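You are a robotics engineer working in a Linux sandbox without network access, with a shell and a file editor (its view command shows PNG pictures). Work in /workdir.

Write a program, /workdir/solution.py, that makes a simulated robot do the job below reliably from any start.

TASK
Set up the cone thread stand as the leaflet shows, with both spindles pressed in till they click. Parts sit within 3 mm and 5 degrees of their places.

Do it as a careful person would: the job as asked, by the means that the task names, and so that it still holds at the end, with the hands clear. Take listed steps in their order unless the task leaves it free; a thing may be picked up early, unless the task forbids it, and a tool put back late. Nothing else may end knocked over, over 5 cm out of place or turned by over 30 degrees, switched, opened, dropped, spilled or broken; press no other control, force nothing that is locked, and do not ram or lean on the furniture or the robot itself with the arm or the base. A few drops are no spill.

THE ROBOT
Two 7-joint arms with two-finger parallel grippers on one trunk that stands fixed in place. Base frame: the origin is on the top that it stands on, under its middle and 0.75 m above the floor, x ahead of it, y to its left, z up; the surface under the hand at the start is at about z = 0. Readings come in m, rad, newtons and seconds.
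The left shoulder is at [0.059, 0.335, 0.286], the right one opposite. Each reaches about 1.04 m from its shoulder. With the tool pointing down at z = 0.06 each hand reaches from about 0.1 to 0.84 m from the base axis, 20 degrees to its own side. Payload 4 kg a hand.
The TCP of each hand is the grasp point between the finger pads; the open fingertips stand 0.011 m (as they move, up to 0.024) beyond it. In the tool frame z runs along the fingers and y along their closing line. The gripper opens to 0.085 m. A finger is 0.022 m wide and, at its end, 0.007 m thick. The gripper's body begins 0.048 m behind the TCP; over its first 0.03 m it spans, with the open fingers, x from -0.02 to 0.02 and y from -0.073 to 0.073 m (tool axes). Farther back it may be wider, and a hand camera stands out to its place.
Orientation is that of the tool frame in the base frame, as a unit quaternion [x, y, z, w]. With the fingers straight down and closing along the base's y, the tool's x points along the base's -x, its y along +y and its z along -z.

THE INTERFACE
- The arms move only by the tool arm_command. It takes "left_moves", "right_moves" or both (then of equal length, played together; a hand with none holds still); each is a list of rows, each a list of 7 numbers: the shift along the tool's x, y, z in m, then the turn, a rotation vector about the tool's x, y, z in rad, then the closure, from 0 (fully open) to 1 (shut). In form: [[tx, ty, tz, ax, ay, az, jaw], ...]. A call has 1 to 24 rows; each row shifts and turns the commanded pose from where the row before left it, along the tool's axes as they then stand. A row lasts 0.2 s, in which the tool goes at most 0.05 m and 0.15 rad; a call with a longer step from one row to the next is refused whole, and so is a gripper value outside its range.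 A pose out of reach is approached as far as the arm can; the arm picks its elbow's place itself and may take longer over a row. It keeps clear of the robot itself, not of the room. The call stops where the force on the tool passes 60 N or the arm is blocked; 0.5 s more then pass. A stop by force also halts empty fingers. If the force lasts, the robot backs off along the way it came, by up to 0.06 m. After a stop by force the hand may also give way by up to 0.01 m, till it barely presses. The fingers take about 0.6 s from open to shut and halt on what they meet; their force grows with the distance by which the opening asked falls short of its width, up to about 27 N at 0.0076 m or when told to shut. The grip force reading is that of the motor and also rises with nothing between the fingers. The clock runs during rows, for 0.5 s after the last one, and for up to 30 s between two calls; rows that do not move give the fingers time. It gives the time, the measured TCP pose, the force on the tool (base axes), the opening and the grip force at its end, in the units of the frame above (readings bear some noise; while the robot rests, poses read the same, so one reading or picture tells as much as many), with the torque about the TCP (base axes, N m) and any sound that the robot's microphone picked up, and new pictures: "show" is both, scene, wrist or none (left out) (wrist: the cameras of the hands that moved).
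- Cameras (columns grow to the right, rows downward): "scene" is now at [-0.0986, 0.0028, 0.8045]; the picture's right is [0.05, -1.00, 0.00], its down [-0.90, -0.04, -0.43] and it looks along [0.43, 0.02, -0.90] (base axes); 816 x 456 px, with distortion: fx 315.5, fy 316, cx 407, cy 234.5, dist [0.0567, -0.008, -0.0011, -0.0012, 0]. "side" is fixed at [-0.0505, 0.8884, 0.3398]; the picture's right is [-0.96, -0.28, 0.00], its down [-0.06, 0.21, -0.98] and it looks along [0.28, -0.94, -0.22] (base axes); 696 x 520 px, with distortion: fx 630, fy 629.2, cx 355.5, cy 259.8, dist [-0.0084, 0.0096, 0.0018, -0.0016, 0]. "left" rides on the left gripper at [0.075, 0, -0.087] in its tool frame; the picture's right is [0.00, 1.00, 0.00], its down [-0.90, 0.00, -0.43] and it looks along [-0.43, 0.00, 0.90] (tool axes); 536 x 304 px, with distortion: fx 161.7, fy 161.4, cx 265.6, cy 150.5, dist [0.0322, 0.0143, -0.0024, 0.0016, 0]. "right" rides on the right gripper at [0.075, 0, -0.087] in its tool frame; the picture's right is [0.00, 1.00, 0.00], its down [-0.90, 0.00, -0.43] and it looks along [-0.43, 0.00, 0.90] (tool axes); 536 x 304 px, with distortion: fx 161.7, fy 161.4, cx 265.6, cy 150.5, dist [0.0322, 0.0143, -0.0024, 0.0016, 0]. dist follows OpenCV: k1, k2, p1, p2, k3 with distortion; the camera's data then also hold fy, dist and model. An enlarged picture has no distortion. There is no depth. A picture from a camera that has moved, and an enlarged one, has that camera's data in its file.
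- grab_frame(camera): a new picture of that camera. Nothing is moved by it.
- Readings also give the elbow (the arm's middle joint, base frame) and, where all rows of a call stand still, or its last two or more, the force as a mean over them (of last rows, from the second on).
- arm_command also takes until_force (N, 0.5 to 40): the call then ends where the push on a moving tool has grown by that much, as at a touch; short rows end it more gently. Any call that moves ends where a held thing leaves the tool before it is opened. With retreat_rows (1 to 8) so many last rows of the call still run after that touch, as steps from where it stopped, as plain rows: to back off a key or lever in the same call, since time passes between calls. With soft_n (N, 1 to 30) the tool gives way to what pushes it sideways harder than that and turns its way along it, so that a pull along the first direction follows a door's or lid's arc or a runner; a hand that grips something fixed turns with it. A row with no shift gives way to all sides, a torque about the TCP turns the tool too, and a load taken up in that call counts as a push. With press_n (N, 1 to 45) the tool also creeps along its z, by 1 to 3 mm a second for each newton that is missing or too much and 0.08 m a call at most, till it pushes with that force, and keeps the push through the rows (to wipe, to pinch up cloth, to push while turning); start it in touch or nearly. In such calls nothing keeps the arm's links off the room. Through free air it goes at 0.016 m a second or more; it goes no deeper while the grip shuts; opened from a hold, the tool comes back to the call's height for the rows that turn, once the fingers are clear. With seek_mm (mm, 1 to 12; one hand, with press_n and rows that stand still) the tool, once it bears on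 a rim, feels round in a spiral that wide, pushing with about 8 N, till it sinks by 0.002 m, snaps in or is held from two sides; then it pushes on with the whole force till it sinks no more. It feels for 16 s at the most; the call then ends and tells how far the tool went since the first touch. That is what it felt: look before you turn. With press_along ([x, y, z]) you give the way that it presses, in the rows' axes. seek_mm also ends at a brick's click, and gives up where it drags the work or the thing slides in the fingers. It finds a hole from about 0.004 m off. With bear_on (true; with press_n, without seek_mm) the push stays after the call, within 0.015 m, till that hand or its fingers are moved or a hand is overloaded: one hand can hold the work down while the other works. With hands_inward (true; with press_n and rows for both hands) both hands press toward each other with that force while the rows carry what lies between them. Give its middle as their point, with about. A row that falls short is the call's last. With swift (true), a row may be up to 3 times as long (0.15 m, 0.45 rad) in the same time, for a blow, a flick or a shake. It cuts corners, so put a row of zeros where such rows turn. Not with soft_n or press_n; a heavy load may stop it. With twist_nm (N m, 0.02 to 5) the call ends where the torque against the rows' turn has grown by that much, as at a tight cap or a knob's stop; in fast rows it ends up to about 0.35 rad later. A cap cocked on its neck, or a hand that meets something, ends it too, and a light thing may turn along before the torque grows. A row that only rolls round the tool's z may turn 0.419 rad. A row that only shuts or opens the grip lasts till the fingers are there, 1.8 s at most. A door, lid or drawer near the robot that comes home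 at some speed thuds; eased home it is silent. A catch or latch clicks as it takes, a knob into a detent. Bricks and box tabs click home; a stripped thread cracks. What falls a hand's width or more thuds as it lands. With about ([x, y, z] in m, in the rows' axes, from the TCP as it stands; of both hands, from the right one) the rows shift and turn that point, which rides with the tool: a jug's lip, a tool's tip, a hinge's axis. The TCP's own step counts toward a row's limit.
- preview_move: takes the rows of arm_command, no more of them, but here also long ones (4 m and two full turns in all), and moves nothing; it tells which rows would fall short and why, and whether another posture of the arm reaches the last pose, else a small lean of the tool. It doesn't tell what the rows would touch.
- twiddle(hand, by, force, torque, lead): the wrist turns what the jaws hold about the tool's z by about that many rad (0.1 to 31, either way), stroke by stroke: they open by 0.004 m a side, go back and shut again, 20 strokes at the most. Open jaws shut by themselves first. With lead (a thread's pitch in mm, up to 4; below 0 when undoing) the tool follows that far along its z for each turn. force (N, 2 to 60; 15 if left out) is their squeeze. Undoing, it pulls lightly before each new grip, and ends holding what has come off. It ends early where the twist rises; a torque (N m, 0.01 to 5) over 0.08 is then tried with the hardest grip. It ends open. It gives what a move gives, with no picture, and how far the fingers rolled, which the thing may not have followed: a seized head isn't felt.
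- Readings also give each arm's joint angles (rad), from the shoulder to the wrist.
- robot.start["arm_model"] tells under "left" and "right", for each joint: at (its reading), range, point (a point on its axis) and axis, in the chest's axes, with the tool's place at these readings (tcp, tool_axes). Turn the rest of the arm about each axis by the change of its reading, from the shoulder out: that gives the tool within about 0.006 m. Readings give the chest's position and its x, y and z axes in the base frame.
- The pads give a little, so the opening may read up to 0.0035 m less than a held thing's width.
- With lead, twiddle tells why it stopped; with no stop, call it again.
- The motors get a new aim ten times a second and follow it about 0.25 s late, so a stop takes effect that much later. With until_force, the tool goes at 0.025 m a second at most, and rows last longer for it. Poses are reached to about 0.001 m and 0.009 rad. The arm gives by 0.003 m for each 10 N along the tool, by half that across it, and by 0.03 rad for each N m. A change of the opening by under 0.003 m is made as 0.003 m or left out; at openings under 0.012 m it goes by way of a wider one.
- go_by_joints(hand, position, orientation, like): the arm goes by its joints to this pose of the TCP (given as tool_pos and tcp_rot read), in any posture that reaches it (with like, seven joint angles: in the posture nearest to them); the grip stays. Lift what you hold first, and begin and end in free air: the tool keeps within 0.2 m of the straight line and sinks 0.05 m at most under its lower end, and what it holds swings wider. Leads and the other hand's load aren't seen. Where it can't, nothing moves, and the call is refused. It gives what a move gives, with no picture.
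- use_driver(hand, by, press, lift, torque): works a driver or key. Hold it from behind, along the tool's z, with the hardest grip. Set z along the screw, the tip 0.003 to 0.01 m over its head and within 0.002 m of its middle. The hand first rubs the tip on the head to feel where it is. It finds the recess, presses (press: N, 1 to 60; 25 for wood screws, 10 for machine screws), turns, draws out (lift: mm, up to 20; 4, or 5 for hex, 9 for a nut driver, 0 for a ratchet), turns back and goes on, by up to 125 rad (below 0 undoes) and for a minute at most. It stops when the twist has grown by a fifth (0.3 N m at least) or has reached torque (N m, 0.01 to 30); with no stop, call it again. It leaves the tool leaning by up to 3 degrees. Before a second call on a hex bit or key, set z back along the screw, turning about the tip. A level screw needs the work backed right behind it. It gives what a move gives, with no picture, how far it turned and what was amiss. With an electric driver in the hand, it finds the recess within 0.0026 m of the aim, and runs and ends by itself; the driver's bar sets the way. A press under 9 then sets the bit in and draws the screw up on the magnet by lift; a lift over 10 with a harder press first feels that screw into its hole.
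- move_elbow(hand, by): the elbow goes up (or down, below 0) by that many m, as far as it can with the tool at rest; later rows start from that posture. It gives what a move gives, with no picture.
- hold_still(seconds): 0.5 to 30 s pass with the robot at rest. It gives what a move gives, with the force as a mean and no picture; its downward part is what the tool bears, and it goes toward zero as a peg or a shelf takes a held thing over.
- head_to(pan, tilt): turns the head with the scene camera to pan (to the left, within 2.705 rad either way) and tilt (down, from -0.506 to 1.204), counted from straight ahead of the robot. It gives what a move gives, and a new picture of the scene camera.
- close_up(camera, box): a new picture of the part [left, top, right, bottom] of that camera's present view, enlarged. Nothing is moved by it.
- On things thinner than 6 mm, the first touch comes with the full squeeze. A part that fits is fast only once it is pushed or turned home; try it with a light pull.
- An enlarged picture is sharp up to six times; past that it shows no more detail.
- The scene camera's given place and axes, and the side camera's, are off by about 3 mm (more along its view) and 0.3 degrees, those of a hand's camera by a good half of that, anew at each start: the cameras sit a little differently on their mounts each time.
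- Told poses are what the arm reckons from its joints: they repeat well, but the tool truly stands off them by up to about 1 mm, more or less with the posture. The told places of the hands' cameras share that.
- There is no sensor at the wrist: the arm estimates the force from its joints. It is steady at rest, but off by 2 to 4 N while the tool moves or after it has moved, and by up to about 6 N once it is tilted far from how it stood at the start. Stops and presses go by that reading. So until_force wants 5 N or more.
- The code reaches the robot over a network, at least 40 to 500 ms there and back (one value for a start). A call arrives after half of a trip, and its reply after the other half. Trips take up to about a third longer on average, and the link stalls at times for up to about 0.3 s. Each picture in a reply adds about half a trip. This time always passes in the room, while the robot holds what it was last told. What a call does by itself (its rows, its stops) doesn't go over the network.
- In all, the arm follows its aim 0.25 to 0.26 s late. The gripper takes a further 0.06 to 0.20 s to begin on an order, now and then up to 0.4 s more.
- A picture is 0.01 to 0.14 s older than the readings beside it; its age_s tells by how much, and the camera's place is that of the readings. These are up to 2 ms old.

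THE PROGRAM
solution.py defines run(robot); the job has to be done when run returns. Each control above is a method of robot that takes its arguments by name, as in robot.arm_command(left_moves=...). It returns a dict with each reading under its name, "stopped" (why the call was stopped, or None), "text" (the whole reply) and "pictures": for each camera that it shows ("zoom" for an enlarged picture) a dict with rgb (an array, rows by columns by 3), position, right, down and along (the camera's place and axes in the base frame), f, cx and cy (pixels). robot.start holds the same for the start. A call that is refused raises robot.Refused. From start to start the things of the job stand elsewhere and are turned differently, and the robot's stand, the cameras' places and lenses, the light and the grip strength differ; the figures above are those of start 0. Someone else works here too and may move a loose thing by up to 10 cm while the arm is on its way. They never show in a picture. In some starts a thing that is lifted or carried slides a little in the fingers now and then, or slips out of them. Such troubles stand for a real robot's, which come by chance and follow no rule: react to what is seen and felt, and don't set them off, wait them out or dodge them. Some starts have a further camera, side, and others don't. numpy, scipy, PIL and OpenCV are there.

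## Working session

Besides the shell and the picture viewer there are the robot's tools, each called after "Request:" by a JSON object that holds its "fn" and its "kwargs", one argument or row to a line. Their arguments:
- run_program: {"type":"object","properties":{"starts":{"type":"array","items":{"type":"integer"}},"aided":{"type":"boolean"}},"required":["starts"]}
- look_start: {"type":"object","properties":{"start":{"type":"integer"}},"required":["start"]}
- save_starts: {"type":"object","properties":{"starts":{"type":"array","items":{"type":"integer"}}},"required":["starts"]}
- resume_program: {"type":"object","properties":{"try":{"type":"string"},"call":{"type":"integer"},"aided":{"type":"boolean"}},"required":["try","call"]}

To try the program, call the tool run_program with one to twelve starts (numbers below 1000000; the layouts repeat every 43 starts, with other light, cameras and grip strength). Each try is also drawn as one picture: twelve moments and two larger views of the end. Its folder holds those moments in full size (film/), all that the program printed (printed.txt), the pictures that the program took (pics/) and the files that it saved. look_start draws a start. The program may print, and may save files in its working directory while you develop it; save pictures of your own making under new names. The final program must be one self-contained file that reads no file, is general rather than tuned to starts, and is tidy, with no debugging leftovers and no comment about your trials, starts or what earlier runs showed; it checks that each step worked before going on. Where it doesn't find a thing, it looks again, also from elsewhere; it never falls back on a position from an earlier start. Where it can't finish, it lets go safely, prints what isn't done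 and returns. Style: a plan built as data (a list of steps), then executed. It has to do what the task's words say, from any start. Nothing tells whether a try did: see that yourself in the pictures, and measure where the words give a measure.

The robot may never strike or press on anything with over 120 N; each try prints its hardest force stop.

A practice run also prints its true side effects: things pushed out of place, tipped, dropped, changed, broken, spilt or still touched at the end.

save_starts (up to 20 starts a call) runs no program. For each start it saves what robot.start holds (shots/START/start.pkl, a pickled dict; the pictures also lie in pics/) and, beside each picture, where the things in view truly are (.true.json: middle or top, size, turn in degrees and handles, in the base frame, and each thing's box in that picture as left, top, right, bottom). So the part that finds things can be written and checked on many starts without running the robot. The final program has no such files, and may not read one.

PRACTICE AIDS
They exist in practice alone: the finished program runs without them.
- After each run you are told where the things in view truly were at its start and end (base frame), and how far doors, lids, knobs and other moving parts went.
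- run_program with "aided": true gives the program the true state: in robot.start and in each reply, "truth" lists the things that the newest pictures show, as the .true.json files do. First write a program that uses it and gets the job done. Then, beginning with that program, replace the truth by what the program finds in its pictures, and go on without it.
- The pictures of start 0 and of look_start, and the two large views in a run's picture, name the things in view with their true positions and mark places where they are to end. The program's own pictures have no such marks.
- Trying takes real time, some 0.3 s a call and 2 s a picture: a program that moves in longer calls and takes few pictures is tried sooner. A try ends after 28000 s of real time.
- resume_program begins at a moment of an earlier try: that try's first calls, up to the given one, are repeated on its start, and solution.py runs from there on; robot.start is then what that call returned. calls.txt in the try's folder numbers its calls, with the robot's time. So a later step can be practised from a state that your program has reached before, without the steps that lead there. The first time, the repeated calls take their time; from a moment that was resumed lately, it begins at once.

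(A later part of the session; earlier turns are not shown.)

```bash
cd /workdir && cat src/h_planner.py src/d_chain.py
```

```text
# ---------------------------------------------------------------- planning moves

STATIONS = ((0.35, 0.37), (0.30, 0.58), (0.36, 0.14), (0.42, 0.30))      # x, and y to a hand's own side
STANDOFF = frame(-0.08 * UP)                                             # from a grasp, along the tool
LIFT = 0.032                                                             # that frees a part from a rack
LEVERS = np.array([0.5, 0.6, 0.35, 0.5, 0.25, 0.3, 0.12])                # how far each joint moves the hand, per rad


def placed(balls, poses):
    """Balls (x, y, z, radius), carried to each of many poses."""
    centres = balls[:, :3] @ poses[:, :3, :3].transpose(0, 2, 1) + poses[:, None, :3, 3]
    return np.concatenate([centres, np.broadcast_to(balls[:, 3:], (*centres.shape[:2], 1))], 2)


def strung(starts, ends, radius, count):
    centres = np.linspace(starts, ends, count, axis=1)
    return np.concatenate([centres, np.full((*centres.shape[:2], 1), radius)], 2)


def gaps(balls, things, far=0.03):
    """For each row of balls, its gap to each thing; gaps wider than `far` aren't told apart."""
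    table = np.full((len(balls), len(things)), far)
    lows, highs = balls[..., :3] - balls[..., 3:] - far, balls[..., :3] + balls[..., 3:] + far
    lowest, highest = lows.min(1), highs.max(1)
    for index, thing in enumerate(things):
        corners = carry(thing.pose, np.concatenate(thing.shape.hulls))
        low, high = corners.min(0), corners.max(0)
        rows = np.flatnonzero(((lowest < high) & (highest > low)).all(1))
        row, ball = np.nonzero(((lows[rows] < high) & (highs[rows] > low)).all(2))
        if len(row):
            near = balls[rows[row], ball]
            np.minimum.at(table[:, index], rows[row], thing.distance(near[:, :3]) - near[:, 3])
    return table


def gaps_to_line(balls, starts, ends):
    """For each row of balls, its gap to a straight line."""
    span = (ends - starts)[:, None]
    offsets = balls[..., :3] - starts[:, None]
    share = np.clip((offsets * span).sum(2) / (span * span).sum(2), 0, 1)
    return (np.linalg.norm(offsets - share[..., None] * span, axis=2) - balls[..., 3]).min(1)


@dataclass
class Grasp:
    """A way for one arm to take a part: the pose that the part is taken to be in, and the tool's pose in its axes."""
    arm: Arm
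    grip: Grip
    start: np.ndarray
    pose: np.ndarray
    cost: float

    def aim(self, pose):
        """Where the tool goes for the part at a pose."""
        return shifted(pose, self.grip.poise) @ self.pose

    def hold(self, seen):
        """The part's pose in the tool's axes once the fingers have centred it, from where it was seen in them."""
        off = seen @ self.pose
        return frame(off[:3, 3] * [1, 0, 1], turn_between(frame(), off) * [0, 1, 0]) @ inverse(self.pose)


class Planner:
    """Chooses grasps and paths that the arms can reach and that keep clear of everything."""

    def __init__(self, rig, bench):
        self.rig, self.bench = rig, bench

    def station(self, arm, index=0):
        """A pose in which a hand waits, clear of the work, and looks down on the table."""
        x, out = STATIONS[index]
        if index == 0 and self.bench.base.known:
            out = max(out, arm.side * self.bench.base.pose[1, 3] + 0.31)
        return frame((x, arm.side * out, 0.37)) @ DOWN

    def posture(self, arm, tools, flip=False):
        count = len(tools)
        return arm.chain.solve(tools, arm.chain.postures(tools, np.zeros(count), np.full(count, flip)))

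    def room(self, arm, tools, joints, opening, things, other_joints=None):
        """For each pose, the gaps of hand and arm to the table, to the robot's own body and to each thing."""
        points = arm.chain.forward(joints)[0]
        hand = placed(np.vstack([fingers(round(opening)).balls, WRIST.balls]), tools)
        links = np.concatenate([strung(points[:, 1], points[:, 3], 0.056, 8)[:, 2:],
                                strung(points[:, 3], points[:, 5], 0.05, 7)], 1)
        whole = np.concatenate([hand, links], 1)
        body = np.column_stack([gaps(hand, [arm.column]), gaps_to_line(hand, points[:, 1], points[:, 3]) - 0.056,
                                gaps(whole, self.rig.head + self.rig.other(arm).body(other_joints))])
        return np.column_stack([(whole[..., 2] - whole[..., 3]).min(1), body.min(1) - 3 * MM, gaps(whole, things)])

    def rate(self, arm, tools, opening, things, rise, part=None):
        """What each tool pose costs in awkwardness and tightness; infinite where the hand can't get to it,
        back off from it or rise from it. The `part` is in the way too, but for the rise."""
        costs = np.full(len(tools), np.inf)
        waiting = self.posture(self.rig.other(arm), self.station(self.rig.other(arm))[None])[0][0]
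        every = things + [part] * bool(part)
        stages = [(tools, every), (tools @ STANDOFF, every)]
        stages += [(shifted(tools, height * UP), things) for height in np.arange(rise, 0.01, -0.04)]
        for flip in (False, True):
            rows = np.flatnonzero(tools[:, 2, 2] < 0.15)
            seeds, cost = arm.chain.postures(tools, np.zeros(len(tools)), np.full(len(tools), flip)), np.zeros(len(tools))
            for poses, obstacles in stages:
                if len(rows):
                    joints, reached = arm.chain.solve(poses[rows], seeds[rows])
                    keep = reached & (arm.chain.margin(joints) > 0.05)
                    rows, joints = rows[keep], joints[keep]
                if len(rows):
                    room = self.room(arm, poses[rows], joints, opening, obstacles, waiting)
                    cost[rows] = np.maximum(cost[rows], 2 * (np.clip(1 - room[:, 1:] / 0.025, 0, 1) ** 2).sum(1)
                                            + 5 * np.maximum(0.4 - arm.chain.margin(joints), 0))
                    seeds[rows] = joints if poses is tools else seeds[rows]
                    rows = rows[room.min(1) > 0.5 * MM]
            cost += (2 * flip + 1 + tools[:, 2, 2] + 5 * np.maximum(0.5 - np.abs(seeds[:, 5]), 0)
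                     + 0.12 * np.abs(seeds - arm.joints).max(1) + 0.3 * np.abs(seeds[:, 4]))
            costs[rows] = np.minimum(costs[rows], cost[rows])
        return costs

    def rate_placing(self, arm, goals, rise, grips, width, things):
        """As rate, for tool poses in a part's axes (rows) and goals at which it is let go (columns).
        Those that the hand hides from the head cost more."""
        tools = (goals @ grips[:, None]).reshape(-1, 4, 4)
        hand = placed(np.vstack([fingers(round(width)).balls, WRIST.balls]), tools)
        hidden = gaps_to_line(hand, np.tile(goals[:, :3, 3], (len(grips), 1)), self.rig.scene.pose[None, :3, 3])
        costs = self.rate(arm, tools, width + RELEASE, things, rise) + np.clip(1 - hidden / 0.02, 0, 1)
        return costs.reshape(len(grips), -1)

    def grasps(self, part, goals, rise=LIFT, ignored=None):
        """The ways to take a part so that it can be set down at one of the goals, the best first."""
        others = self.bench.known(part, ignored)
        start = part.pose
        if part.kind.round and lean_of(start) > 5 * DEG:
            start = start @ spun(np.arctan2(-start[2, 1], -start[2, 0]))
        starts = part.kind.turned(start)
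        if part.kind.reversible:
            starts = np.concatenate([starts, starts @ frame(2 * MM * part.kind.centre * UP) @ DOWN])
        found = []
        for arm, grip in itertools.product(self.rig.arms, part.kind.grips):
            poses = np.array([grip.pose(tilt) for tilt in grip.tilts])
            tools = (shifted(starts, grip.poise) @ poses[:, None]).reshape(-1, 4, 4)
            costs = self.rate(arm, tools, grip.opening, others, LIFT, part) + 4 * np.abs(tools[:, 2, 1])
            shut = placed(fingers(round(grip.width)).balls, tools)
            costs[np.column_stack([(shut[..., 2] - shut[..., 3]).min(1), gaps(shut, others)]).min(1) < 0.5 * MM] = np.inf
            costs = costs.reshape(len(poses), -1) + grip.cost + 1.5 * (arm.side * start[1, 3] < -0.1)
            rows = np.isfinite(costs).any(1)
            if rows.any() and len(goals):
                costs[rows] += self.rate_placing(arm, goals, rise, poses[rows], grip.width, others).min(1)[:, None]
                found += [Grasp(arm, grip, starts[column], poses[row], costs[row, column])
                          for row, column in np.argwhere(np.isfinite(costs))]
        return sorted(found, key=lambda grasp: grasp.cost)

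    def placings(self, arm, goals, rise):
        """The goals at which an arm can set down what it holds, the best first."""
        if not len(goals):
            return []
        costs = self.rate_placing(arm, goals, rise, inverse(arm.hold)[None], arm.gripped, self.bench.known(arm.part))[0]
        return [goals[index] for index in np.argsort(costs) if np.isfinite(costs[index])]

    def loose(self, part):
        """The other parts that lie about on the table, the nearest first."""
        others = [other for other in self.bench.known(part) if other.kind.grips and other.seat is None and not other.racked]
        return sorted(others, key=lambda other: apart(other.pose, part.pose)[0])

    def on_seat(self, part, goal):
        """A loose part that takes up the room that a part needs at its goal, if there is one."""
        balls = placed(part.shape.balls, np.array([shifted(goal, height * UP) for height in (0, 0.03, 0.06)]))
        return next((other for other in self.loose(part) if gaps(balls, [other]).min() < 5 * MM), None)

    def spare_places(self, part, stance):
        """Poses in which a part could be put down in a stance, on free table between the kit's outer ends."""
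        things = self.bench.known()
        sides = [thing.pose[1, 3] for thing in things if thing is not self.bench.leaflet]
        spots = np.mgrid[0.14:0.45:0.02, max(min(sides) - 0.25, -0.55):max(sides):0.02, 0:1].reshape(3, -1).T
        room = gaps(np.column_stack([spots, np.zeros(len(spots))])[:, None], things, far=0.12).min(1)
        reach = np.min([np.abs(np.linalg.norm((spots - arm.chain.shoulder)[:, :2], axis=1) - 0.38)
                        for arm in self.rig.arms], 0)
        chosen = []
        for spot in spots[np.argsort(0.3 * reach + 0.1 * np.linalg.norm(spots - part.pose[:3, 3], axis=1) - room)]:
            if len(chosen) < 5 and all(np.linalg.norm(spot - other) > 0.1 for other in chosen):
                chosen.append(spot)
        goals = np.array([frame(spot + 2 * MM * UP, heading * UP) @ stance @ spun(spin)
                          for spot in chosen for heading in circle(12) for spin in (0, np.pi)])
        return goals[gaps(placed(part.shape.balls, goals), self.bench.known(part)).min(1) > 0.015]

    @staticmethod
    def track(arm, start, poses):
        """The joint angles that an arm takes along a path from a posture, or None if it can't follow it."""
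        joints, limit = [start], np.clip(arm.chain.margin(start) - 0.005, -0.02, 0.02)
        for pose in poses:
            (angles,), (reached,) = arm.chain.solve(pose[None], joints[-1][None], 8)
            if not reached or arm.chain.margin(angles) < limit or np.abs(angles - joints[-1]).max() > 0.6:
                return None
            joints.append(angles)
        return np.array(joints[1:])

    def clearance(self, arm, joints):
        """As room, for rows of joint angles, and counting what the hand holds; gives the tool's poses too."""
        tools, things = arm.chain.forward(joints)[2], self.bench.known(arm.part)
        room = self.room(arm, tools, joints, arm.opening, things)
        if arm.part:
            load = placed(arm.part.shape.balls, tools @ arm.hold)
            body = gaps(load, [arm.column, *self.rig.head, *self.rig.other(arm).body()]).min(1)
            room = np.minimum(room, np.column_stack([(load[..., 2] - load[..., 3]).min(1), body, gaps(load, things)]))
        return tools, room

    @staticmethod
    def vias(arm, joints, count=50):
        """A posture, and others above and round it through which the arm may leave or reach it."""
        rng, spread = np.random.default_rng(0), np.linspace(0, 1, count)[:, None]
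        seeds = joints + spread * rng.normal(size=(count, 7)) * [0, 0, 0, 0, 0.25, 0.3, 0.3]
        tools, tool = arm.chain.forward(seeds)[2], arm.chain.forward(joints)[2][0]
        backward = rng.random((count, 1))
        ways = (1 - backward) * UP - backward * tool[:3, 2] + spread * rng.normal(size=(count, 3)) * [0.9, 0.9, 0]
        tools[:, :3, 3] = tool[:3, 3] + rng.uniform(0.03, 0.28, (count, 1)) * unit(ways)
        return np.vstack([joints, np.clip(arm.chain.solve(tools, seeds)[0], arm.chain.low + 0.1, arm.chain.high - 0.1)])

    def ways(self, arm, end, lowest):
        """Clear ways by the joints to a posture, of three straight legs, the best first; as tool poses and their gaps.

        The gap that a pose should keep grows with its distance from both ends; a way costs more the less it keeps."""
        ends, end_room = self.clearance(arm, np.array([arm.joints, end]))
        slope, ample, price = np.array([(0.7, lowest, 5), (0.05, 0.015, 20)] + [(0.15, 0.025, 30)] * (len(end_room.T) - 2)).T
        least = np.minimum(end_room - MM, 0)

        def tightness(starts, stops, count):
            tools, room = self.clearance(arm, np.linspace(starts, stops, count).reshape(-1, 7))
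            away = np.linalg.norm((tools[:, None] - ends)[..., :3, :] * [0.05, 0.05, 0.05, 1], axis=(2, 3))
            wanted = np.minimum((least + slope * away[..., None]).min(1), ample)
            costs = np.where(room < np.minimum(wanted, 0.25 * wanted), np.inf, price * np.maximum(wanted - room, 0))
            return costs.max(1).reshape(count, -1).max(0)

        outs, ins = self.vias(arm, arm.joints), self.vias(arm, end)
        leaving, arriving = (tightness(vias[0], vias, 10) + np.linalg.norm((vias - vias[0]) * LEVERS, axis=1)
                             for vias in (outs, ins))
        costs = leaving[:, None] + np.linalg.norm((outs[:, None] - ins) * LEVERS, axis=2) + arriving
        checked = np.zeros(costs.shape, bool)
        while checked.sum() < 60 and np.isfinite(costs.min()):
            a, b = np.unravel_index(costs.argmin(), costs.shape)
            if checked[a, b]:
                joints = np.vstack([joint_line(*pair) for pair in itertools.pairwise([outs[0], outs[a], ins[b], end])])
                tools, room = self.clearance(arm, joints)
                yield tools, room[:, 1:].min(1)
            extra = 1 if checked[a, b] else tightness(outs[a], ins[b], len(joint_line(outs[a], ins[b])))[0]
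            for alike in (costs[a], costs[:, b]):
                alike += 0.25 * min(extra, 0.4)
            costs[a, b], checked[a, b] = np.inf if checked[a, b] else costs[a, b] + extra, True

    def route(self, arm, target, onward=()):
        """A clear path to a target from which the poses `onward` can be reached, or None."""
        lowest = 0.1 if self.bench.leaflet.known else 0.29
        ends = [joints[0] for joints, reached in (self.posture(arm, target[None], flip) for flip in (False, True))
                if reached[0] and self.passable(arm, joints[0], [target], onward)]
        for end in sorted(ends, key=lambda joints: np.abs(joints - arm.joints).sum()):
            for tools, room in itertools.islice(self.ways(arm, end, lowest), 6):
                path = thinned([arm.pose, *tools[1:-1], target], np.clip(room[1:], 0.012, 0.03 if arm.part else 0.04))
                if self.passable(arm, arm.joints, path, onward) and self.rig.reaches(arm, [*path, *onward]):
                    return path
        return None

    def passable(self, arm, start, path, onward):
        """Whether the arm can follow a path from a posture without touching anything, and go on from there;
        only then may what it holds meet other things."""
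        joints = self.track(arm, start, [*path, *onward])
        if joints is None:
            return False
        room = self.clearance(arm, np.vstack([start, joints[:len(path)]]))[1]
        bare = self.room(arm, np.array([*path, *onward]), joints, arm.opening, self.bench.known(arm.part))
        return (room > np.minimum(room[0] - MM, 0)).all() and bare[len(path) - 1:].min() > 0


def joint_line(start, stop):
    return np.linspace(start, stop, 2 + int(np.abs(stop - start) @ LEVERS / 0.03))


def thinned(poses, strides):
    """A path through poses, after the first, in steps of about the stride that is given for each stretch."""
    sizes = [max(distance / stride, angle / min(4 * stride, 0.14))
             for (distance, angle), stride in zip(map(apart, poses, poses[1:]), strides)]
    run = np.concatenate([[0], np.cumsum(sizes) + 1e-9 * np.arange(1, len(poses))])
    marks = np.interp(np.linspace(0, run[-1], int(np.ceil(run[-1])) + 1)[1:], run, np.arange(len(poses)))
    return [blend(poses[int(mark - 1e-9)], poses[int(mark - 1e-9) + 1], mark - int(mark - 1e-9)) for mark in marks]


# ---------------------------------------------------------------- arm kinematics

class Chain:
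    """Forward and inverse kinematics of one arm, for many postures at once."""

    def __init__(self, model, chest):
        self.at = np.array(model["at"])
        self.low, self.high = np.array(model["range"]).T
        self.points = carry(chest, model["point"])
        self.axes = unit(np.array(model["axis"]) @ chest[:3, :3].T)
        tool = frame(model["tcp"], Rotation.from_matrix(np.array(model["tool_axes"]).T).as_rotvec())
        self.tool = chest @ tool
        self.shoulder = self.points[1]

    def forward(self, joints):
        """Each joint's point and axis, and the tool's pose, for rows of joint angles."""
        angles = np.atleast_2d(joints) - self.at
        turn = np.tile(np.eye(3), (len(angles), 1, 1))
        shift = np.zeros((len(angles), 3))
        points, axes = [], []
        for angle, point, axis in zip(angles.T, self.points, self.axes):
            points.append(turn @ point + shift)
            axes.append(turn @ axis)
            cross = np.cross(np.eye(3), axis)
            angle = angle[:, None, None]
            turn = turn @ (np.eye(3) + np.sin(angle) * cross + (1 - np.cos(angle)) * (cross @ cross))
            shift = points[-1] - turn @ point
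        tools = np.tile(np.eye(4), (len(angles), 1, 1))
        tools[:, :3, :3] = turn @ self.tool[:3, :3]
        tools[:, :3, 3] = turn @ self.tool[:3, 3] + shift
        return np.stack(points, 1), np.stack(axes, 1), tools

    def solve(self, tools, seeds, rounds=14):
        """Joint angles near the seeds that reach the tool poses, and which of them do."""
        joints = np.array(seeds, float)
        for _ in range(rounds):
            points, axes, now = self.forward(joints)
            turn = Rotation.from_matrix(tools[:, :3, :3] @ now[:, :3, :3].transpose(0, 2, 1)).as_rotvec()
            error = np.concatenate([tools[:, :3, 3] - now[:, :3, 3], 0.3 * turn], 1)
            if np.abs(error).max() < 1e-4:
                break
            slope = np.concatenate([np.cross(axes, now[:, None, :3, 3] - points), 0.3 * axes], 2)
            normal = slope.transpose(0, 2, 1) @ slope + 1e-4 * np.eye(6)
            step = (slope @ np.linalg.solve(normal, error[..., None]))[..., 0]
            joints += step / np.maximum(1, np.abs(step).max(1, keepdims=True) / 0.6)
        return joints, np.abs(error).max(1) < MM

    def margin(self, joints):
        """How far the joint that is nearest to its end is from it."""
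        return np.minimum(joints - self.low, self.high - joints).min(-1)

    def postures(self, tools, swivel, flip):
        """First guesses for the joints: the elbow up and swung by swivel, the wrist flipped or not."""
        points, axes, rest = (each[0] for each in self.forward(np.zeros(7)))
        upper, fore, hand = np.diff([*points[1::2, 2], rest[2, 3]])
        line = tools[:, :3, 3] - hand * tools[:, :3, 2] - self.shoulder
        reach = np.clip(np.linalg.norm(line, axis=1, keepdims=True), upper - fore + 0.01, upper + fore - 0.001)
        line = unit(line)
        side = unit(np.cross(UP, line))
        bulge = np.cos(swivel)[:, None] * np.cross(line, side) + np.sin(swivel)[:, None] * side
        along = (upper ** 2 - fore ** 2 + reach ** 2) / (2 * reach)
        first = (along * line + np.sqrt(upper ** 2 - along ** 2) * bulge) / upper
        second = (reach * line - upper * first) / fore
        hinge = unit(np.cross(first, second))
        arm = np.stack([np.cross(hinge, first), hinge, first], 2)
        forearm = np.stack([np.cross(hinge, second), hinge, second], 2)
        wrist = forearm.transpose(0, 2, 1) @ tools[:, :3, :3] @ rest[:3, :3].T
        elbow = np.arccos(np.clip((first * second).sum(1, keepdims=True), -1, 1))
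        behind = (first[:, :2] * line[:, :2]).sum(1) < 0
        joints = np.hstack([self.ball_joint(arm, behind), elbow, self.ball_joint(wrist, flip)])
        joints[:, ::2] *= np.sign(axes[::2, 2])
        return joints

    @staticmethod
    def ball_joint(turns, flip):
        """The roll, bend and roll that make up each turn."""
        sign = np.where(flip, -1.0, 1.0)
        return np.stack([np.arctan2(sign * turns[:, 1, 2], sign * turns[:, 0, 2]),
                         sign * np.arccos(np.clip(turns[:, 2, 2], -1, 1)),
                         np.arctan2(sign * turns[:, 2, 1], -sign * turns[:, 2, 0])], 1)
```

```bash
cd /workdir && cat src/b_shapes.py src/c_vision.py
```

```text
# ---------------------------------------------------------------- shapes of the things

class Shape:
    """A rigid thing: solids for distances and lines of sight, edge samples for its outline."""

    SPACING = 3 * MM

    def __init__(self, tone=None):
        self.tone = None if tone is None else np.array(tone, np.float32)
        self.solids = []
        self.hulls = []
        self.edges = np.zeros((0, 4, 3))
        self.sharp = np.zeros(0, bool)
        self.length = np.zeros(0)
        self.toned = np.zeros(0, bool)
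        self.balls = np.zeros((0, 4))

    def body(self, profile, half=(0, 0), at=(0, 0, 0), turn=(0, 0, 0), sharp=(0, -1), toned=True):
        """Add a rectangle of these half sides, widened at each height by the profile's (radius, z); in mm."""
        profile, half, place = MM * np.array(profile, float), MM * np.array(half), frame(MM * np.array(at), turn)
        rings = np.array([self.ring(half, radius, z, profile[:, 0].max() > 0) for radius, z in profile])
        around = np.roll(rings, -1, 1) - rings
        rise = np.diff(rings, axis=0)
        faces = unit(np.cross(around[1:] + around[:-1], rise))
        cap = np.broadcast_to(UP, faces[:1].shape)
        normals = np.concatenate([-cap, faces, cap])
        creases = {index % len(rings) for index in sharp}
        for k, ring in enumerate(rings):
            self.lines(place, ring, around[k], normals[k], normals[k + 1], k in creases, toned)
        for k, face in enumerate(faces):
            self.lines(place, rings[k], rise[k], face, np.roll(face, 1, 0), len(face) == 4, toned)
        for k, ((r0, z0), (r1, z1)) in enumerate(zip(profile, profile[1:])):
            if z1 > z0:
                self.solids.append((inverse(place), half, r0, r1, z0, z1))
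                self.hulls.append(carry(place, rings[k:k + 2].reshape(-1, 3)))
                self.fill(place, half, r0, r1, z0, z1)
        return self

    def block(self, x, y, z, **more):
        """Add a box from its ranges along x, y and z in mm."""
        return self.body([(0, z[0]), (0, z[1])], half=(np.ptp(x) / 2, np.ptp(y) / 2),
                         at=(np.mean(x), np.mean(y), 0), **more)

    def mark(self, at, radius=0, half=(0, 0), facing=1):
        """Add the outline of a hole or label on a level face; in mm."""
        ring = self.ring(MM * np.array(half), MM * radius, 0, radius > 0)
        normal = np.broadcast_to(facing * UP, ring.shape)
        self.lines(frame(MM * np.array(at)), ring, np.roll(ring, -1, 0) - ring, normal, normal, True, False)
        return self

    @staticmethod
    def ring(half, radius, z, rounded):
        angles = circle(48 if rounded else 4) + (np.pi / 48 if rounded else np.pi / 4)
        outward = np.stack([np.cos(angles), np.sin(angles)], 1)
        return np.column_stack([np.sign(outward) * half + radius * outward, np.full(len(angles), z)])

    def lines(self, place, starts, spans, faces_a, faces_b, sharp, toned):
        lengths = np.linalg.norm(spans, axis=1)
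        counts = np.ceil(lengths / self.SPACING).astype(int)
        line = np.repeat(np.arange(len(counts)), counts)
        share = np.concatenate([(np.arange(count) + 0.5) / count for count in counts])
        samples = np.stack([starts[line] + share[:, None] * spans[line], unit(spans[line]),
                            faces_a[line], faces_b[line]], 1) @ place[:3, :3].T
        samples[:, 0] += place[:3, 3]
        self.edges = np.concatenate([self.edges, samples])
        self.sharp = np.append(self.sharp, np.full(len(line), sharp))
        self.toned = np.append(self.toned, np.full(len(line), toned))
        self.length = np.append(self.length, lengths[line] / counts[line])

    def fill(self, place, half, r0, r1, z0, z1):
        """Add balls (x, y, z, radius) that stand in for a solid when it moves among others."""
        sides = np.array([*(half + min(r0, r1)), (z1 - z0) / 2])
        radius = max(sides.min(), 2 * MM)
        grids = [np.linspace(radius - side, side - radius, int(np.ceil(2 * (side - radius) / max(radius, 6 * MM))) + 1)
                 if side > radius else [0.0] for side in sides]
        centres = np.array(list(itertools.product(*grids))) + (z0 + z1) / 2 * UP
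        slack = np.linalg.norm(np.maximum(np.abs(centres[:, :2]) - half, 0), axis=1) - max(r0, r1)
        centres = centres[slack <= 0]
        self.balls = np.concatenate([self.balls, np.column_stack([carry(place, centres), [radius] * len(centres)])])

    def distance(self, points):
        """Signed distance of points, given in the shape's own axes."""
        nearest = np.inf
        for back, half, r0, r1, z0, z1 in self.solids:
            x, y, z = np.moveaxis(carry(back, points), -1, 0)
            dx, dy = np.abs(x) - half[0], np.abs(y) - half[1]
            side = np.hypot(np.maximum(dx, 0), np.maximum(dy, 0)) + np.minimum(np.maximum(dx, dy), 0)
            side -= r0 + (r1 - r0) * np.clip((z - z0) / (z1 - z0), 0, 1)
            end = np.maximum(z0 - z, z - z1)
            outside = np.hypot(np.maximum(side, 0), np.maximum(end, 0))
            nearest = np.minimum(nearest, outside + np.minimum(np.maximum(side, end), 0))
        return nearest


@dataclass(eq=False)
class Thing:
    """A shape at a pose."""
    shape: Shape
    pose: np.ndarray

    def distance(self, points):
        return self.shape.distance(carry(inverse(self.pose), points))


# ---------------------------------------------------------------- pictures

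class View:
    """An enlarged picture, the camera's pose, and what stands between the camera and the table."""

    def __init__(self, camera, picture, pose, doubt):
        self.camera = camera
        self.rgb = picture["rgb"].astype(np.float32)
        self.focal = picture["f"]
        self.centre = np.array([picture["cx"], picture["cy"]])
        self.size = np.array(self.rgb.shape[1::-1])
        self.pose = pose
        self.doubt = doubt
        self.screen = np.full(self.rgb.shape[:2], np.inf, np.float32)

    def project(self, points):
        local = (points - self.pose[:3, 3]) @ self.pose[:3, :3]
        depth = np.maximum(local[..., 2], MM)
        return self.focal * local[..., :2] / depth[..., None] + self.centre, depth

    def screened(self, things):
        """The depth, pixel by pixel, behind which the robot or these things hide everything."""
        screen = self.screen.copy()
        solids = [self.project(carry(thing.pose, hull)) for thing in things for hull in thing.shape.hulls]
        for pixels, depth in sorted(solids, key=lambda solid: -solid[1].min()):
            ahead = depth > 0.01
            if ahead.sum() > 3:
                hull = cv2.convexHull(np.clip(pixels[ahead], -20000, 20000).astype(np.int32))
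                cv2.fillConvexPoly(screen, hull, float(depth[ahead].min()))
        return np.minimum(cv2.erode(screen, np.ones((5, 5))), self.screen)

    def shows(self, points, screen):
        """Which of the points are in the picture and not hidden."""
        pixels, depth = self.project(points)
        inside = ((pixels > 3) & (pixels < self.size - 4)).all(-1)
        column, row = np.moveaxis(np.clip(pixels, 0, self.size - 1).astype(int), -1, 0)
        return inside & (depth < screen[row, column])

    def toned(self, tone):
        """How much more of a tone each pixel has than the picture on the whole."""
        picture = np.log(cv2.GaussianBlur(self.rgb, (0, 0), 1) + 25) @ tone
        return picture - np.median(picture[np.isinf(self.screen)][::7])


def sample(image, pixels):
    """An image's values at a grid (rows, columns, 2) of pixel positions."""
    return cv2.remap(image, pixels.astype(np.float32), None, cv2.INTER_LINEAR, borderMode=cv2.BORDER_REPLICATE)


@dataclass
class Outline:
    """The edges of a shape that a camera would see, as weighted samples, and their share of the whole."""
    points: np.ndarray
    across: np.ndarray
    weight: np.ndarray
    rim: np.ndarray
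    shown: float

    @classmethod
    def of(cls, shape, pose, view, screen=None, most=260):
        eye = carry(inverse(pose), view.pose[:3, 3])
        rays = unit(eye - shape.edges[:, 0])
        facing = np.einsum("nfk,nk->nf", shape.edges[:, 2:], rays) > 0
        rim = facing[:, 0] != facing[:, 1]
        pick = np.flatnonzero(rim | (shape.sharp & facing[:, 0]))
        steps = np.geomspace(1.5 * MM, 0.12, 16)[:, None, None]
        pick = pick[shape.distance(shape.edges[pick, 0] + steps * rays[pick]).min(0) > -0.25 * MM]
        points = carry(pose, shape.edges[pick, 0])
        directions = shape.edges[pick, 1:] @ pose[:3, :3].T
        pixels = view.project(points)[0]
        along = view.project(points + MM * directions[:, 0])[0] - pixels
        outward = view.project(points + MM * (directions[:, 1] + directions[:, 2]))[0] - pixels
        across = unit(along)[:, ::-1] * [1, -1]
        across *= np.where((across * outward).sum(1) < 0, -1, 1)[:, None]
        lengths = np.linalg.norm(along, axis=1) * shape.length[pick] / MM
        run = np.cumsum(lengths if screen is None else lengths * view.shows(points, screen))
        total = run[-1] if len(run) else 0.0
        marks = (np.arange(most if total else 0) + 0.5) * total / most
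        kept, repeats = np.unique(np.searchsorted(run, marks), return_counts=True)
        return cls(points[kept], across[kept], repeats * total / most, (rim & shape.toned)[pick[kept]],
                   total / max(lengths.sum(), 1))


def edges_near(view, outline, reach):
    """Offsets (pixels) and strengths (0 to 1) of the clearest edges across each sample of an outline."""
    offsets = np.arange(-reach - 8, reach + 9.0)
    line = view.project(outline.points)[0][:, None] + offsets[:, None] * outline.across[:, None]
    along = (outline.across[:, ::-1] * [1, -1])[:, None]
    strips = np.stack([sample(view.rgb, line + step * along) for step in (-3, -1.5, 0, 1.5, 3)])
    colour = strips.mean(0)
    slope = gaussian_filter1d(colour, 1.0, axis=1, order=1) - gaussian_filter1d(colour, 3.0, axis=1, order=1)
    crossing = gaussian_filter1d(strips[3:].mean(0) - strips[:2].mean(0), 1.0, axis=1) / 4.5
    level = gaussian_filter1d(colour.mean(2), 2.0, axis=1) + 60
    slope, crossing = (np.linalg.norm(each, axis=2) / level for each in (slope, crossing))
    noise = max(np.percentile(slope, 35), 0.0012)
    before, here, after = slope[:, 7:-9], slope[:, 8:-8], slope[:, 9:-7]
    strength = np.clip(np.log(np.maximum(here, 1e-6) / (2 * noise)) / np.log(10), 0, 1)
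    strength *= ((here > before) & (here >= after)) / (1 + (0.7 * crossing[:, 8:-8] / (here + 1e-6)) ** 4)
    strength *= here > 0.4 * maximum_filter1d(slope, 9, axis=1)[:, 8:-8]
    place = offsets[8:-8] + np.clip((after - before) / np.maximum(4 * here - 2 * before - 2 * after, 1e-9), -0.5, 0.5)
    best = np.argsort(-strength, axis=1)[:, :min(6, 2 + reach // 5)]
    return np.take_along_axis(place, best, 1), np.take_along_axis(strength, best, 1)


def stands_out(view, outline, tone, drift):
    """For each sample of an outline, from 0 to 1: does the inner side have more of the tone than the outer?"""
    if tone is None:
        return 1
    sides = view.project(outline.points)[0][:, None] + (drift[:, None] + [-3, 3])[..., None] * outline.across[:, None]
    inner, outer = (np.log(sample(view.rgb, sides) + 25) @ tone).T
    return np.where(outline.rim, np.clip(0.3 + (inner - outer) / 0.08, 0, 1), 1)


@dataclass
class Play:
    """How far a pose may be off: shifts (mm) and turns (degrees) along and about the axes of a pivot."""
    shift: tuple
    turn: tuple
    pivot: np.ndarray

    @property
    def scale(self):
        return np.concatenate([MM * np.array(self.shift), DEG * np.array(self.turn)])

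    def moved(self, pose, amounts):
        return self.pivot @ frame(*(amounts * self.scale).reshape(2, 3)) @ inverse(self.pivot) @ pose


@dataclass
class Match:
    """A fitted pose and its spread. For each view: the share of the outline that it shows, how much of that lies
    on edges, and how much on edges with the thing's own tone inside."""
    pose: np.ndarray
    spread: np.ndarray
    shown: np.ndarray
    agreed: np.ndarray
    toned: np.ndarray

    @property
    def quality(self):
        return float(self.agreed @ self.shown / max(self.shown.sum(), 0.15))

    @property
    def likeness(self):
        return float(self.toned @ self.shown / max(self.shown.sum(), 0.4))


def climb(slopes, places, strengths, starts, widths):
    """From each start, the nearest amounts at which the outline lies on edges; the best of them and its spread."""
    amounts, count = starts, starts.shape[1]
    products = (slopes[:, :, None] * slopes[:, None]).reshape(len(slopes), -1)
    for width in widths:
        pull = strengths * np.exp(-0.5 * (((amounts @ slopes.T)[..., None] - places) / width) ** 2)
        nearest = pull.argmax(2)
        pull = np.take_along_axis(pull, nearest[..., None], 2)[..., 0]
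        score = pull.sum(1) - 0.25 * (amounts ** 2).sum(1)
        normal = (pull @ products).reshape(-1, count, count) / width + np.eye(count)
        aim = (pull * places[np.arange(len(places)), nearest]) @ slopes / width
        amounts = np.linalg.solve(normal, aim[..., None])[..., 0]
    return amounts[score.argmax()], np.linalg.inv(normal[score.argmax()])


def fit(shape, pose, views, play, others=()):
    """Move a shape, within its play, till its outline lies on the edges in the views."""
    screens = [view.screened(others) for view in views]
    amounts, spread = np.zeros(6 + 2 * len(views)), np.eye(6)
    shown, agreed, toned = np.zeros((3, len(views)))
    for stage in range(4):
        now = play.moved(pose, amounts[:6])
        nudged = [play.moved(pose, amounts[:6] + 0.01 * step) @ inverse(now) for step in np.eye(6)]
        rows, widest = [], 1
        for index, (view, screen) in enumerate(zip(views, screens)):
            outline = Outline.of(shape, now, view, screen)
            shown[index], agreed[index], toned[index] = outline.shown, 0, 0
            if len(outline.points) < 8:
                continue
            pixels, depth = view.project(outline.points)
            slopes = np.zeros((len(pixels), len(amounts)))
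            for k, nudge in enumerate(nudged):
                slopes[:, k] = ((view.project(carry(nudge, outline.points))[0] - pixels) * outline.across).sum(1) / 0.01
            slopes[:, 6 + 2 * index:8 + 2 * index] = outline.across * view.doubt * view.focal / depth[:, None]
            drift = slopes[:, 6:] @ amounts[6:]
            reach = np.clip(2.5 * np.linalg.norm(slopes, axis=1).max(), 5, 70) if stage == 0 else 7 - stage
            widest = max(widest, reach)
            places, strengths = edges_near(view, outline, int(reach + np.abs(drift).max()))
            hits = (np.minimum(2 * strengths, 1) * np.exp(-0.5 * ((places - drift[:, None]) / 1.2) ** 2)).max(1)
            agreed[index] = np.average(hits, weights=outline.weight)
            toned[index] = np.average(hits * stands_out(view, outline, shape.tone, drift), weights=outline.weight)
            strengths *= outline.weight[:, None] * min(1 / 8, 90 / outline.weight.sum())
            padding = ((0, 0), (0, 6 - places.shape[1]))
            rows.append((slopes, np.pad(places + (slopes[:, :6] @ amounts[:6])[:, None], padding),
                         np.pad(strengths, padding)))
        if not rows or stage == 3:
            break
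        starts, widths = amounts[None], [2, 1.5, 1.2, 1, 1]
        if stage == 0:
            starts = np.random.default_rng(0).normal(size=(120, len(amounts))) * np.linspace(0, 1.4, 120)[:, None]
            widths = np.geomspace(max(widest / 8, 2), 1.5, 9)
        amounts, spread = climb(*(np.concatenate(column) for column in zip(*rows)), starts, widths)
    return Match(play.moved(pose, amounts[:6]), np.sqrt(np.diag(spread)[:6]) * play.scale, shown, agreed, toned)


def edge_maps(view, tone, reach):
    """For 16 directions, where an edge lies within reach: any edge, then edges at which the tone falls off."""
    picture = np.log(cv2.GaussianBlur(view.rgb, (0, 0), 1) + 25)
    slopes = np.stack([cv2.Sobel(picture, -1, dx, 1 - dx) / 8 for dx in (1, 0)])
    strongest = np.abs(slopes).sum(0).argmax(2)[None, ..., None]
    plain = np.take_along_axis(slopes, strongest, 3)[..., 0]
    disc = cv2.getStructuringElement(cv2.MORPH_ELLIPSE, (2 * reach + 1,) * 2)
    maps = []
    for slope, signed in [(plain, False), (plain, False) if tone is None else (-slopes @ tone, True)]:
        size = np.hypot(*slope) + 1e-6
        strength = np.clip(np.log(size / 0.005) / np.log(8), 0, 1) * (size > 0.7 * cv2.dilate(size, np.ones((5, 5))))
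        for angle in circle(16):
            along = (slope[0] * np.float32(np.cos(angle)) + slope[1] * np.float32(np.sin(angle))) / size
            near = cv2.dilate(strength * np.clip(6 * (along if signed else np.abs(along)) - 4.8, 0, 1), disc)
            maps.append(near - cv2.blur(near, (12 * reach + 9,) * 2))
    return np.array(maps, np.float32)


def search(kind, view, region, others, most=4):
    """The likeliest resting poses of a kind of thing within a region (least and greatest x, y) of the table."""
    step, screen, tone = MM * kind.step, view.screened(others), kind.shape.tone
    spots = np.mgrid[region[0][0]:region[1][0]:step, region[0][1]:region[1][1]:step, 0:1].reshape(3, -1).T
    middles = spots + carry(kind.rests[0], MM * kind.centre * UP)
    pixels, depth = view.project(middles)
    keep = ((pixels >= 0) & (pixels < view.size - 1)).all(1)
    if not keep.any():
        return []
    scale = view.focal / np.median(depth[keep])
    column, row = pixels[keep].astype(int).T
    likely = np.isinf(screen) if tone is None else np.isinf(screen) & (view.toned(tone) > 0.08)
    likely = cv2.morphologyEx(likely.astype(np.uint8), cv2.MORPH_OPEN, np.ones((5, 5)))
    spots = spots[keep][cv2.dilate(likely, np.ones((2 * int(0.012 * scale) + 1,) * 2))[row, column] > 0]
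    maps = edge_maps(view, tone, max(1, round(0.6 * step * scale))) * np.isinf(screen)
    cells = np.unique(np.floor(spots / 0.2), axis=0, return_inverse=True)[1]
    scores, poses = [], []
    for cell in (spots[cells == index] for index in np.unique(cells)):
        for rest in kind.rests:
            outline = Outline.of(kind.shape, shifted(rest, cell.mean(0)), view, most=70)
            layer = np.round(np.arctan2(*outline.across.T[::-1]) * 8 / np.pi).astype(int) % 16 + 16 * outline.rim
            pixels = view.project(outline.points + (cell - cell.mean(0))[:, None])[0]
            column, row = np.moveaxis(np.clip(pixels + 0.5, 0, view.size - 1).astype(int), -1, 0)
            score = maps[layer, row, column] @ outline.weight / outline.weight.sum()
            for index in np.argsort(-score)[:30]:
                scores.append(score[index])
                poses.append(shifted(rest, cell[index]))
    found, ends = [], np.array([0 * UP, 2 * MM * kind.centre * UP, MM * kind.centre * UP + [0.05, 0, 0]])
    for index in np.argsort(scores)[::-1][:600]:
        marks = carry(poses[index], ends[:2] if kind.round else ends)
        if len(found) < most and all(np.abs(marks - other).max() > 0.02 for _, other, _ in found):
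            found.append((poses[index], marks, scores[index]))
    return [(pose, score) for pose, _, score in found]
```

```bash
cd /workdir && cat tools/kin.py tools/tail_dev.py tools/tr.py build.sh; cat tools/sf.py
```

```text
# kinematic harness: kin.py mode seeds...   mode: plain | drop:KIND | move
exec(open('/workdir/tools/dev.py').read())
import json,traceback
_p=print
def layout(s,rng):
    T={}
    for f in glob.glob(f'/workdir/shots/{s}/pics/*.true.json'):
        for t in json.load(open(f))['things']: T[(t['name'],tuple(t['centre']))]=t
    g=lambda n:[t for k,t in T.items() if k[0]==n]
    W={}
    W['leaflet']=[tpose(g('thread stand leaflet')[0])];W['base']=[tpose(g('thread stand base')[0])]
    W['spindle board']=[tpose(g('spindle board')[0])];W['mast board']=[tpose(g('thread cone board')[0])]
    W['mast']=[W['mast board'][0]@frame([0,.06,.008])]
    W['spindle']=[W['spindle board'][0]@frame([x,.055,.008]) for x in (0,-.05)]
    def rp(t,c):
        if t['tilt']<3: return frame(np.array(t['centre'])-c*MM*UP)
        h=rng.uniform(0,7)
        if 55<t['tilt']<80: d=W['base'][0][:2,3]-t['centre'][:2]; l=carry(inverse(W['base'][0]),t['centre']); h=yaw_of(W['base'][0])-np.sign(l[1])*np.pi/2
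        return frame(t['centre'],h*UP)@frame(turn=(0,t['tilt']*DEG,0))@frame(-c*MM*UP)
    c=[rp(t,42.5) for t in g('thread cone')]
    while len(c)<2: c.append(frame([.2,-.45,0]))
    if rng.random()<.5: c=c[::-1]
    W['red cone']=c[:1];W['blue cone']=c[1:2];W['holder']=[rp(t,18.5) for t in g('cone holder')]
    return W
class Fake:
    class Refused(Exception): pass
    def __init__(s,n): s.start=pickle.load(open(f'/workdir/shots/{n}/start.pkl','rb'));s.t=0
def trial(n,mode,seed=0,verbose=False):
    rng=np.random.default_rng(n*100+seed);W=layout(n,rng);robot=Fake(n);job=Job(robot);rig,bench=job.rig,job.bench
    true={p:W[p.name].pop(0) for p in bench.parts};log=[];st=dict(left=1 if ':' in mode else 0,rows=0,worst=1,who='')
    want=mode.split(':')[-1].replace('_',' ')
    def scatter(part,at,spread):
        for _ in range(500):
            k=part.kind;stance={HOLDER:[frame(),resting(103,18,[0],18)[0],resting(103,18,[0],18)[0],resting(180,18.5,[0],18.5)[0]]}.get(k,k.stances)
            stance=stance[rng.integers(len(stance))] if mode.startswith('drop') else at_height(spun(0)@frame(turn=turn_between(frame(),true[part]))@frame(),true[part][2,3])
            p=frame([*(at[:2]+rng.normal(size=2)*spread),0],rng.uniform(0,7)*UP)@stance
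            oth=[Thing(o.shape,true[o]) for o in bench.parts if o is not part]
            for dz in (0,.008):
                q=shifted(p,dz*UP);b=placed(part.shape.balls,q[None])
                if gaps(b,oth+rig.head+[a.column for a in rig.arms]).min()>-0.0005 and .06<q[0,3]<.46: true[part]=q;log.append('>%s %s lean %d'%(part.name,np.round(part.middle(q)[:2,3],2),lean_of(q)/DEG));return
    def play(arm,poses,**o):
        for i,pose in enumerate(poses):
            if o:
                b=placed(fingers(round(arm.opening)).balls,pose[None])
                if arm.part: b=np.concatenate([b,placed(arm.part.shape.balls,(pose@arm.hold)[None])],1)
                if (b[...,2]-b[...,3]).min()<0.0005 and pose[2,3]<arm.pose[2,3]: return True
            (q,),(ok,)=arm.chain.solve(pose[None],arm.joints[None]);st['rows']+=1
            if not ok or arm.chain.margin(q)<0: raise Trouble(f'{arm.name} fell short {np.round(q,1)}')
            arm.pose,arm.joints=pose,q
            oth=[Thing(p.shape,true[p]) for p in bench.parts if p is not arm.part]
            r=job.planner.room(arm,pose[None],q[None],arm.opening,oth)[0][1:]
            if r.min()<st['worst'] and arm.asked>=arm.opening-1 or arm.part and r.min()<st['worst']: st['worst']=r.min();st['who']=(['self']+[p.name for p in bench.parts if p is not arm.part])[r.argmin()]+'@'+'.'.join(f.name for f in traceback.extract_stack()[-5:-1])
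            if arm.part:
                true[arm.part]=arm.part.pose=pose@arm.hold
                if mode.startswith('drop') and st['left'] and arm.part.name==want and len(poses)>5 and not o and rng.random()<.12:
                    st['left']-=1;part,arm.part=arm.part,None;part.known=False;scatter(part,part.middle()[:3,3],.04);arm.asked=arm.opening=min(85,arm.gripped+20);raise Trouble('slipped')
        return False
    def set_fingers(arm,w):
        arm.asked=float(np.clip(w,0,85));arm.opening=w+14 if sys._getframe(1).f_code.co_name=='grip' else arm.asked
    def spot(part,views): bench.put(part,true[part]);return True
    def follow(part,cams,slack):
        if mode.startswith('move') and st['left'] and part.name==want:
            st['left']-=1;part.known=False;old=true[part];scatter(part,old[:3,3],.05);raise Trouble('moved')
    def lower(arm,mouth,h): rig.go(arm,shifted(arm.pose,(h-arm.part.pose[2,3])*UP),.02);rig.clicked=True
    rig.play,rig.set_fingers,bench.spot,bench.follow,job.lower=play,set_fingers,spot,follow,lower
    rig.reaches=lambda *a:True;rig.calibrate=rig.turn_head=rig.look=lambda *a:None
    bench.gauge=lambda part,arm,pl:Match(true[part],np.zeros(6),np.ones(1),np.ones(1),np.ones(1))
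    globals()['print']=lambda *a:None if str(a[0]).startswith(('  ','done')) else log.append(' '.join(map(str,a)).split(': ')[-1] if not str(a[0]).startswith('not done') else 'FAIL')
    J=Job;globals()['Job']=lambda r:job;t=time.process_time()
    g=job.grip
    def grip(arm,part,grasp):
        g(arm,part,grasp)
        if verbose: log.append('[%s %s tilt %d cost %.1f]'%(arm.name[0],part.name,lean_of(grasp.pose@DOWN)/DEG,grasp.cost))
    job.grip=grip
    try: run(robot)
    except Exception: traceback.print_exc()
    globals()['Job']=J;globals()['print']=_p
    short=[k+('*%d'%len(v) if len(v)>1 else '') for k,v in ((k,list(v)) for k,v in itertools.groupby(log))]
    return dict(ok='FAIL' not in log,text='%d/%d %s cpu %.0f rows %d gap %.1f %s | %s'%(n,seed,mode,time.process_time()-t,st['rows'],st['worst']*1000,st['who'],'; '.join(short)[:420]),log=log,worst=st['worst'])
if __name__=='__main__':
    from multiprocessing import Pool
    mode=sys.argv[1];jobs=[(int(a.split('/')[0]),mode,int((a+'/0').split('/')[1]),'-v' in sys.argv) for a in sys.argv[2:] if a[0]!='-'] or [(n,mode,0,'-v' in sys.argv) for n in range(43)]
    with Pool(2) as P: R=P.starmap(trial,jobs,1)
    for r in R:
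        if '-v' in sys.argv or not r['ok'] or len(r['log'])>(2 if ':' in mode else 0) or r['worst']<-0.001: _p(r['text'])
    _p('ok',sum(r['ok'] for r in R),'of',len(R))


# ======================= development tail (never in the final file)
import pickle, time, traceback
_LOG = dict(views=[], fits=[])
_NAMES = {id(v.shape): k for k, v in list(globals().items()) if isinstance(v, Kind)}
_NAMES[id(OPEN_PADS)] = "PADS"
_T0 = time.process_time()
_out = open("trace.txt", "w")
def trace(*a): print(*a, file=_out, flush=True)
_print = print
def print(*a, **k):
    _print(*a, **({"file": _out, "flush": True} | k))
    if not k and not str(a[0]).startswith("  "): _print(*a)
_call = Rig.call
def _call2(self, control, **kw):
    self.n = getattr(self, "n", 0) + 1
    r = _call(self, control, **kw)
    if control == "close_up":
        self.lastpic = r["pictures"]["zoom"]
    else:
        extra = [l[:260] for l in r["text"].split("\n") if l and not l.startswith(("left_", "right_", "chest", "head pan", "t:", "left joints", "right joints", "truth", "stopped"))]
        h = "left" if "left_moves" in kw else "right"
        rows = kw.get(h + "_moves", [])
        if control == "arm_command":
            trace("#%d t=%.0f cpu=%.0f" % (self.n, r["t"], time.process_time() - _T0), h, len(rows), {k: v for k, v in kw.items() if "moves" not in k}, r[h + "_tool_pos"], "F", r[h + "_wrist_force"], "w", r[h + "_grip_width"], "q", np.round(r[h + "_joint angles"], 1).tolist(), (r["stopped"] or "")[:90], [e for e in extra if "stopped in" not in e] or "")
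        else:
            trace("#%d" % self.n, control, extra)
    return r
Rig.call = _call2
_look = Rig.look
def _look2(self, camera, points, margin=0.0):
    v = _look(self, camera, points, margin)
    if v is not None:
        v.index = len(_LOG["views"])
        p = dict(self.lastpic); p["rgb"] = cv2.imencode(".png", p["rgb"])[1]
        _LOG["views"].append(dict(pic=p, cam=camera.name, pose=v.pose, doubt=v.doubt, call=self.n, screen=cv2.imencode(".png", (np.clip(v.screen, 0, 6.5) * 1e4).astype(np.uint16))[1],
                                  arms={a.name: (a.pose, a.joints, a.opening) for a in self.arms}))
    return v
Rig.look = _look2
_fit = fit
def fit(shape, pose, views, play, others=()):
    m = _fit(shape, pose, views, play, others)
    who = sys._getframe(1).f_code.co_name
    if who == "inspect": who = sys._getframe(2).f_code.co_name
    _LOG["fits"].append(dict(shape=_NAMES[id(shape)], pose=pose, views=[(v.index, v.pose, v.doubt) for v in views], play=(play.shift, play.turn, play.pivot), who=who,
                             others=[(_NAMES[id(o.shape)], o.pose) for o in others], out=(m.pose, m.shown, m.agreed, m.spread, m.quality)))
    if who != "guesses":
        trace("   fit%d" % (len(_LOG["fits"]) - 1), who, _NAMES[id(shape)], [v.camera.name[0] + str(v.index) for v in views], "q%.2f/%.2f" % (m.quality, m.likeness), np.round(m.agreed, 2), np.round(m.shown, 2), "at", np.round(m.pose[:3, 3] * 1000, 1), "moved", np.round((m.pose - pose)[:3, 3] * 1000, 1), "lean %.1f" % (lean_of(m.pose) / DEG))
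    return m
_survey = Job.survey
def _survey2(self):
    _survey(self)
    _LOG["survey"] = [(p.name, p.known, p.pose.copy()) for p in self.bench.parts]
    trace("surveyed; missing:", [p.name for p in self.bench.parts if not p.known])
    _LOG["bench"] = None
Job.survey = _survey2
_grip = Job.grip
def _grip2(self, arm, part, grasp):
    trace("  grasp", arm.name, part.name, "tilt %d" % (lean_of(grasp.pose @ DOWN) / DEG), "pinch" * grasp.grip.pinch, "cost %.1f" % grasp.cost)
    _grip(self, arm, part, grasp)
Job.grip = _grip2
import sys
np.set_printoptions(suppress=True)
_run = run
def run(robot):
    try:
        _run(robot)
    except Exception:
        traceback.print_exc(file=sys.stdout); traceback.print_exc(file=_out)
    finally:
        _LOG["truth"] = robot.start.get("truth")
        pickle.dump(_LOG, open("log.pkl", "wb")); _out.close()
# compact trace: tr.py START [-v]
import sys,glob,re
for a in sys.argv[1:]:
    if a[0]=='-': continue
    d=sorted(glob.glob(f'/workdir/runs/{a}*' if '_' in a else f'/workdir/runs/*_start{a}'))[-1];print('==',d[14:])
    for l in open(d+'/trace.txt'):
        l=re.sub(r'\s+',' ',l).strip().replace('[ ','[')
        if l.startswith('fit'):
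            q=float(re.search(r' q([\d.]+)',l).group(1))
            if q<0.6 or '-f' in sys.argv: print('  ',l[:170])
        elif l.startswith('#'):
            if ('preview' in l and 'every row' not in l) or 'out of reach' in l or '-m' in sys.argv or re.search('heard: (?!snap)',l) or ('stopped' in l and 'as much as was asked' not in l): print('  ',l[:330])
        elif not l.startswith('done') and ('-q' not in sys.argv or not re.match('align|entered|slid |down|pressed|seated',l)): print(l[:170])
#!/bin/bash
# build.sh [dev] [extra tail] -> solution.py
cd /workdir
if [ "$1" = dev ]; then cat src/*.py tools/tail_dev.py $2 > solution.py; else cat src/*.py | grep -v '# DEV$' > solution.py; fi
python3 -m py_compile solution.py && wc -l solution.py
# sf.py START|RUN_start fit indices... -> /tmp/o.png
exec(open('/workdir/tools/dev.py').read())
L=Log(sys.argv[1]);ims=[]
for a in sys.argv[2:]:
    if a[0]=='v': ims.append(L.view(int(a[1:])).rgb.astype(np.uint8))
    else: ims+=L.draw(int(a.rstrip('r')),refit=a.endswith('r'))
sheet([cv2.resize(i,(530,300),interpolation=cv2.INTER_AREA) if i.shape[1]>540 else i[:, :530] for i in ims],'/tmp/o.png')
```

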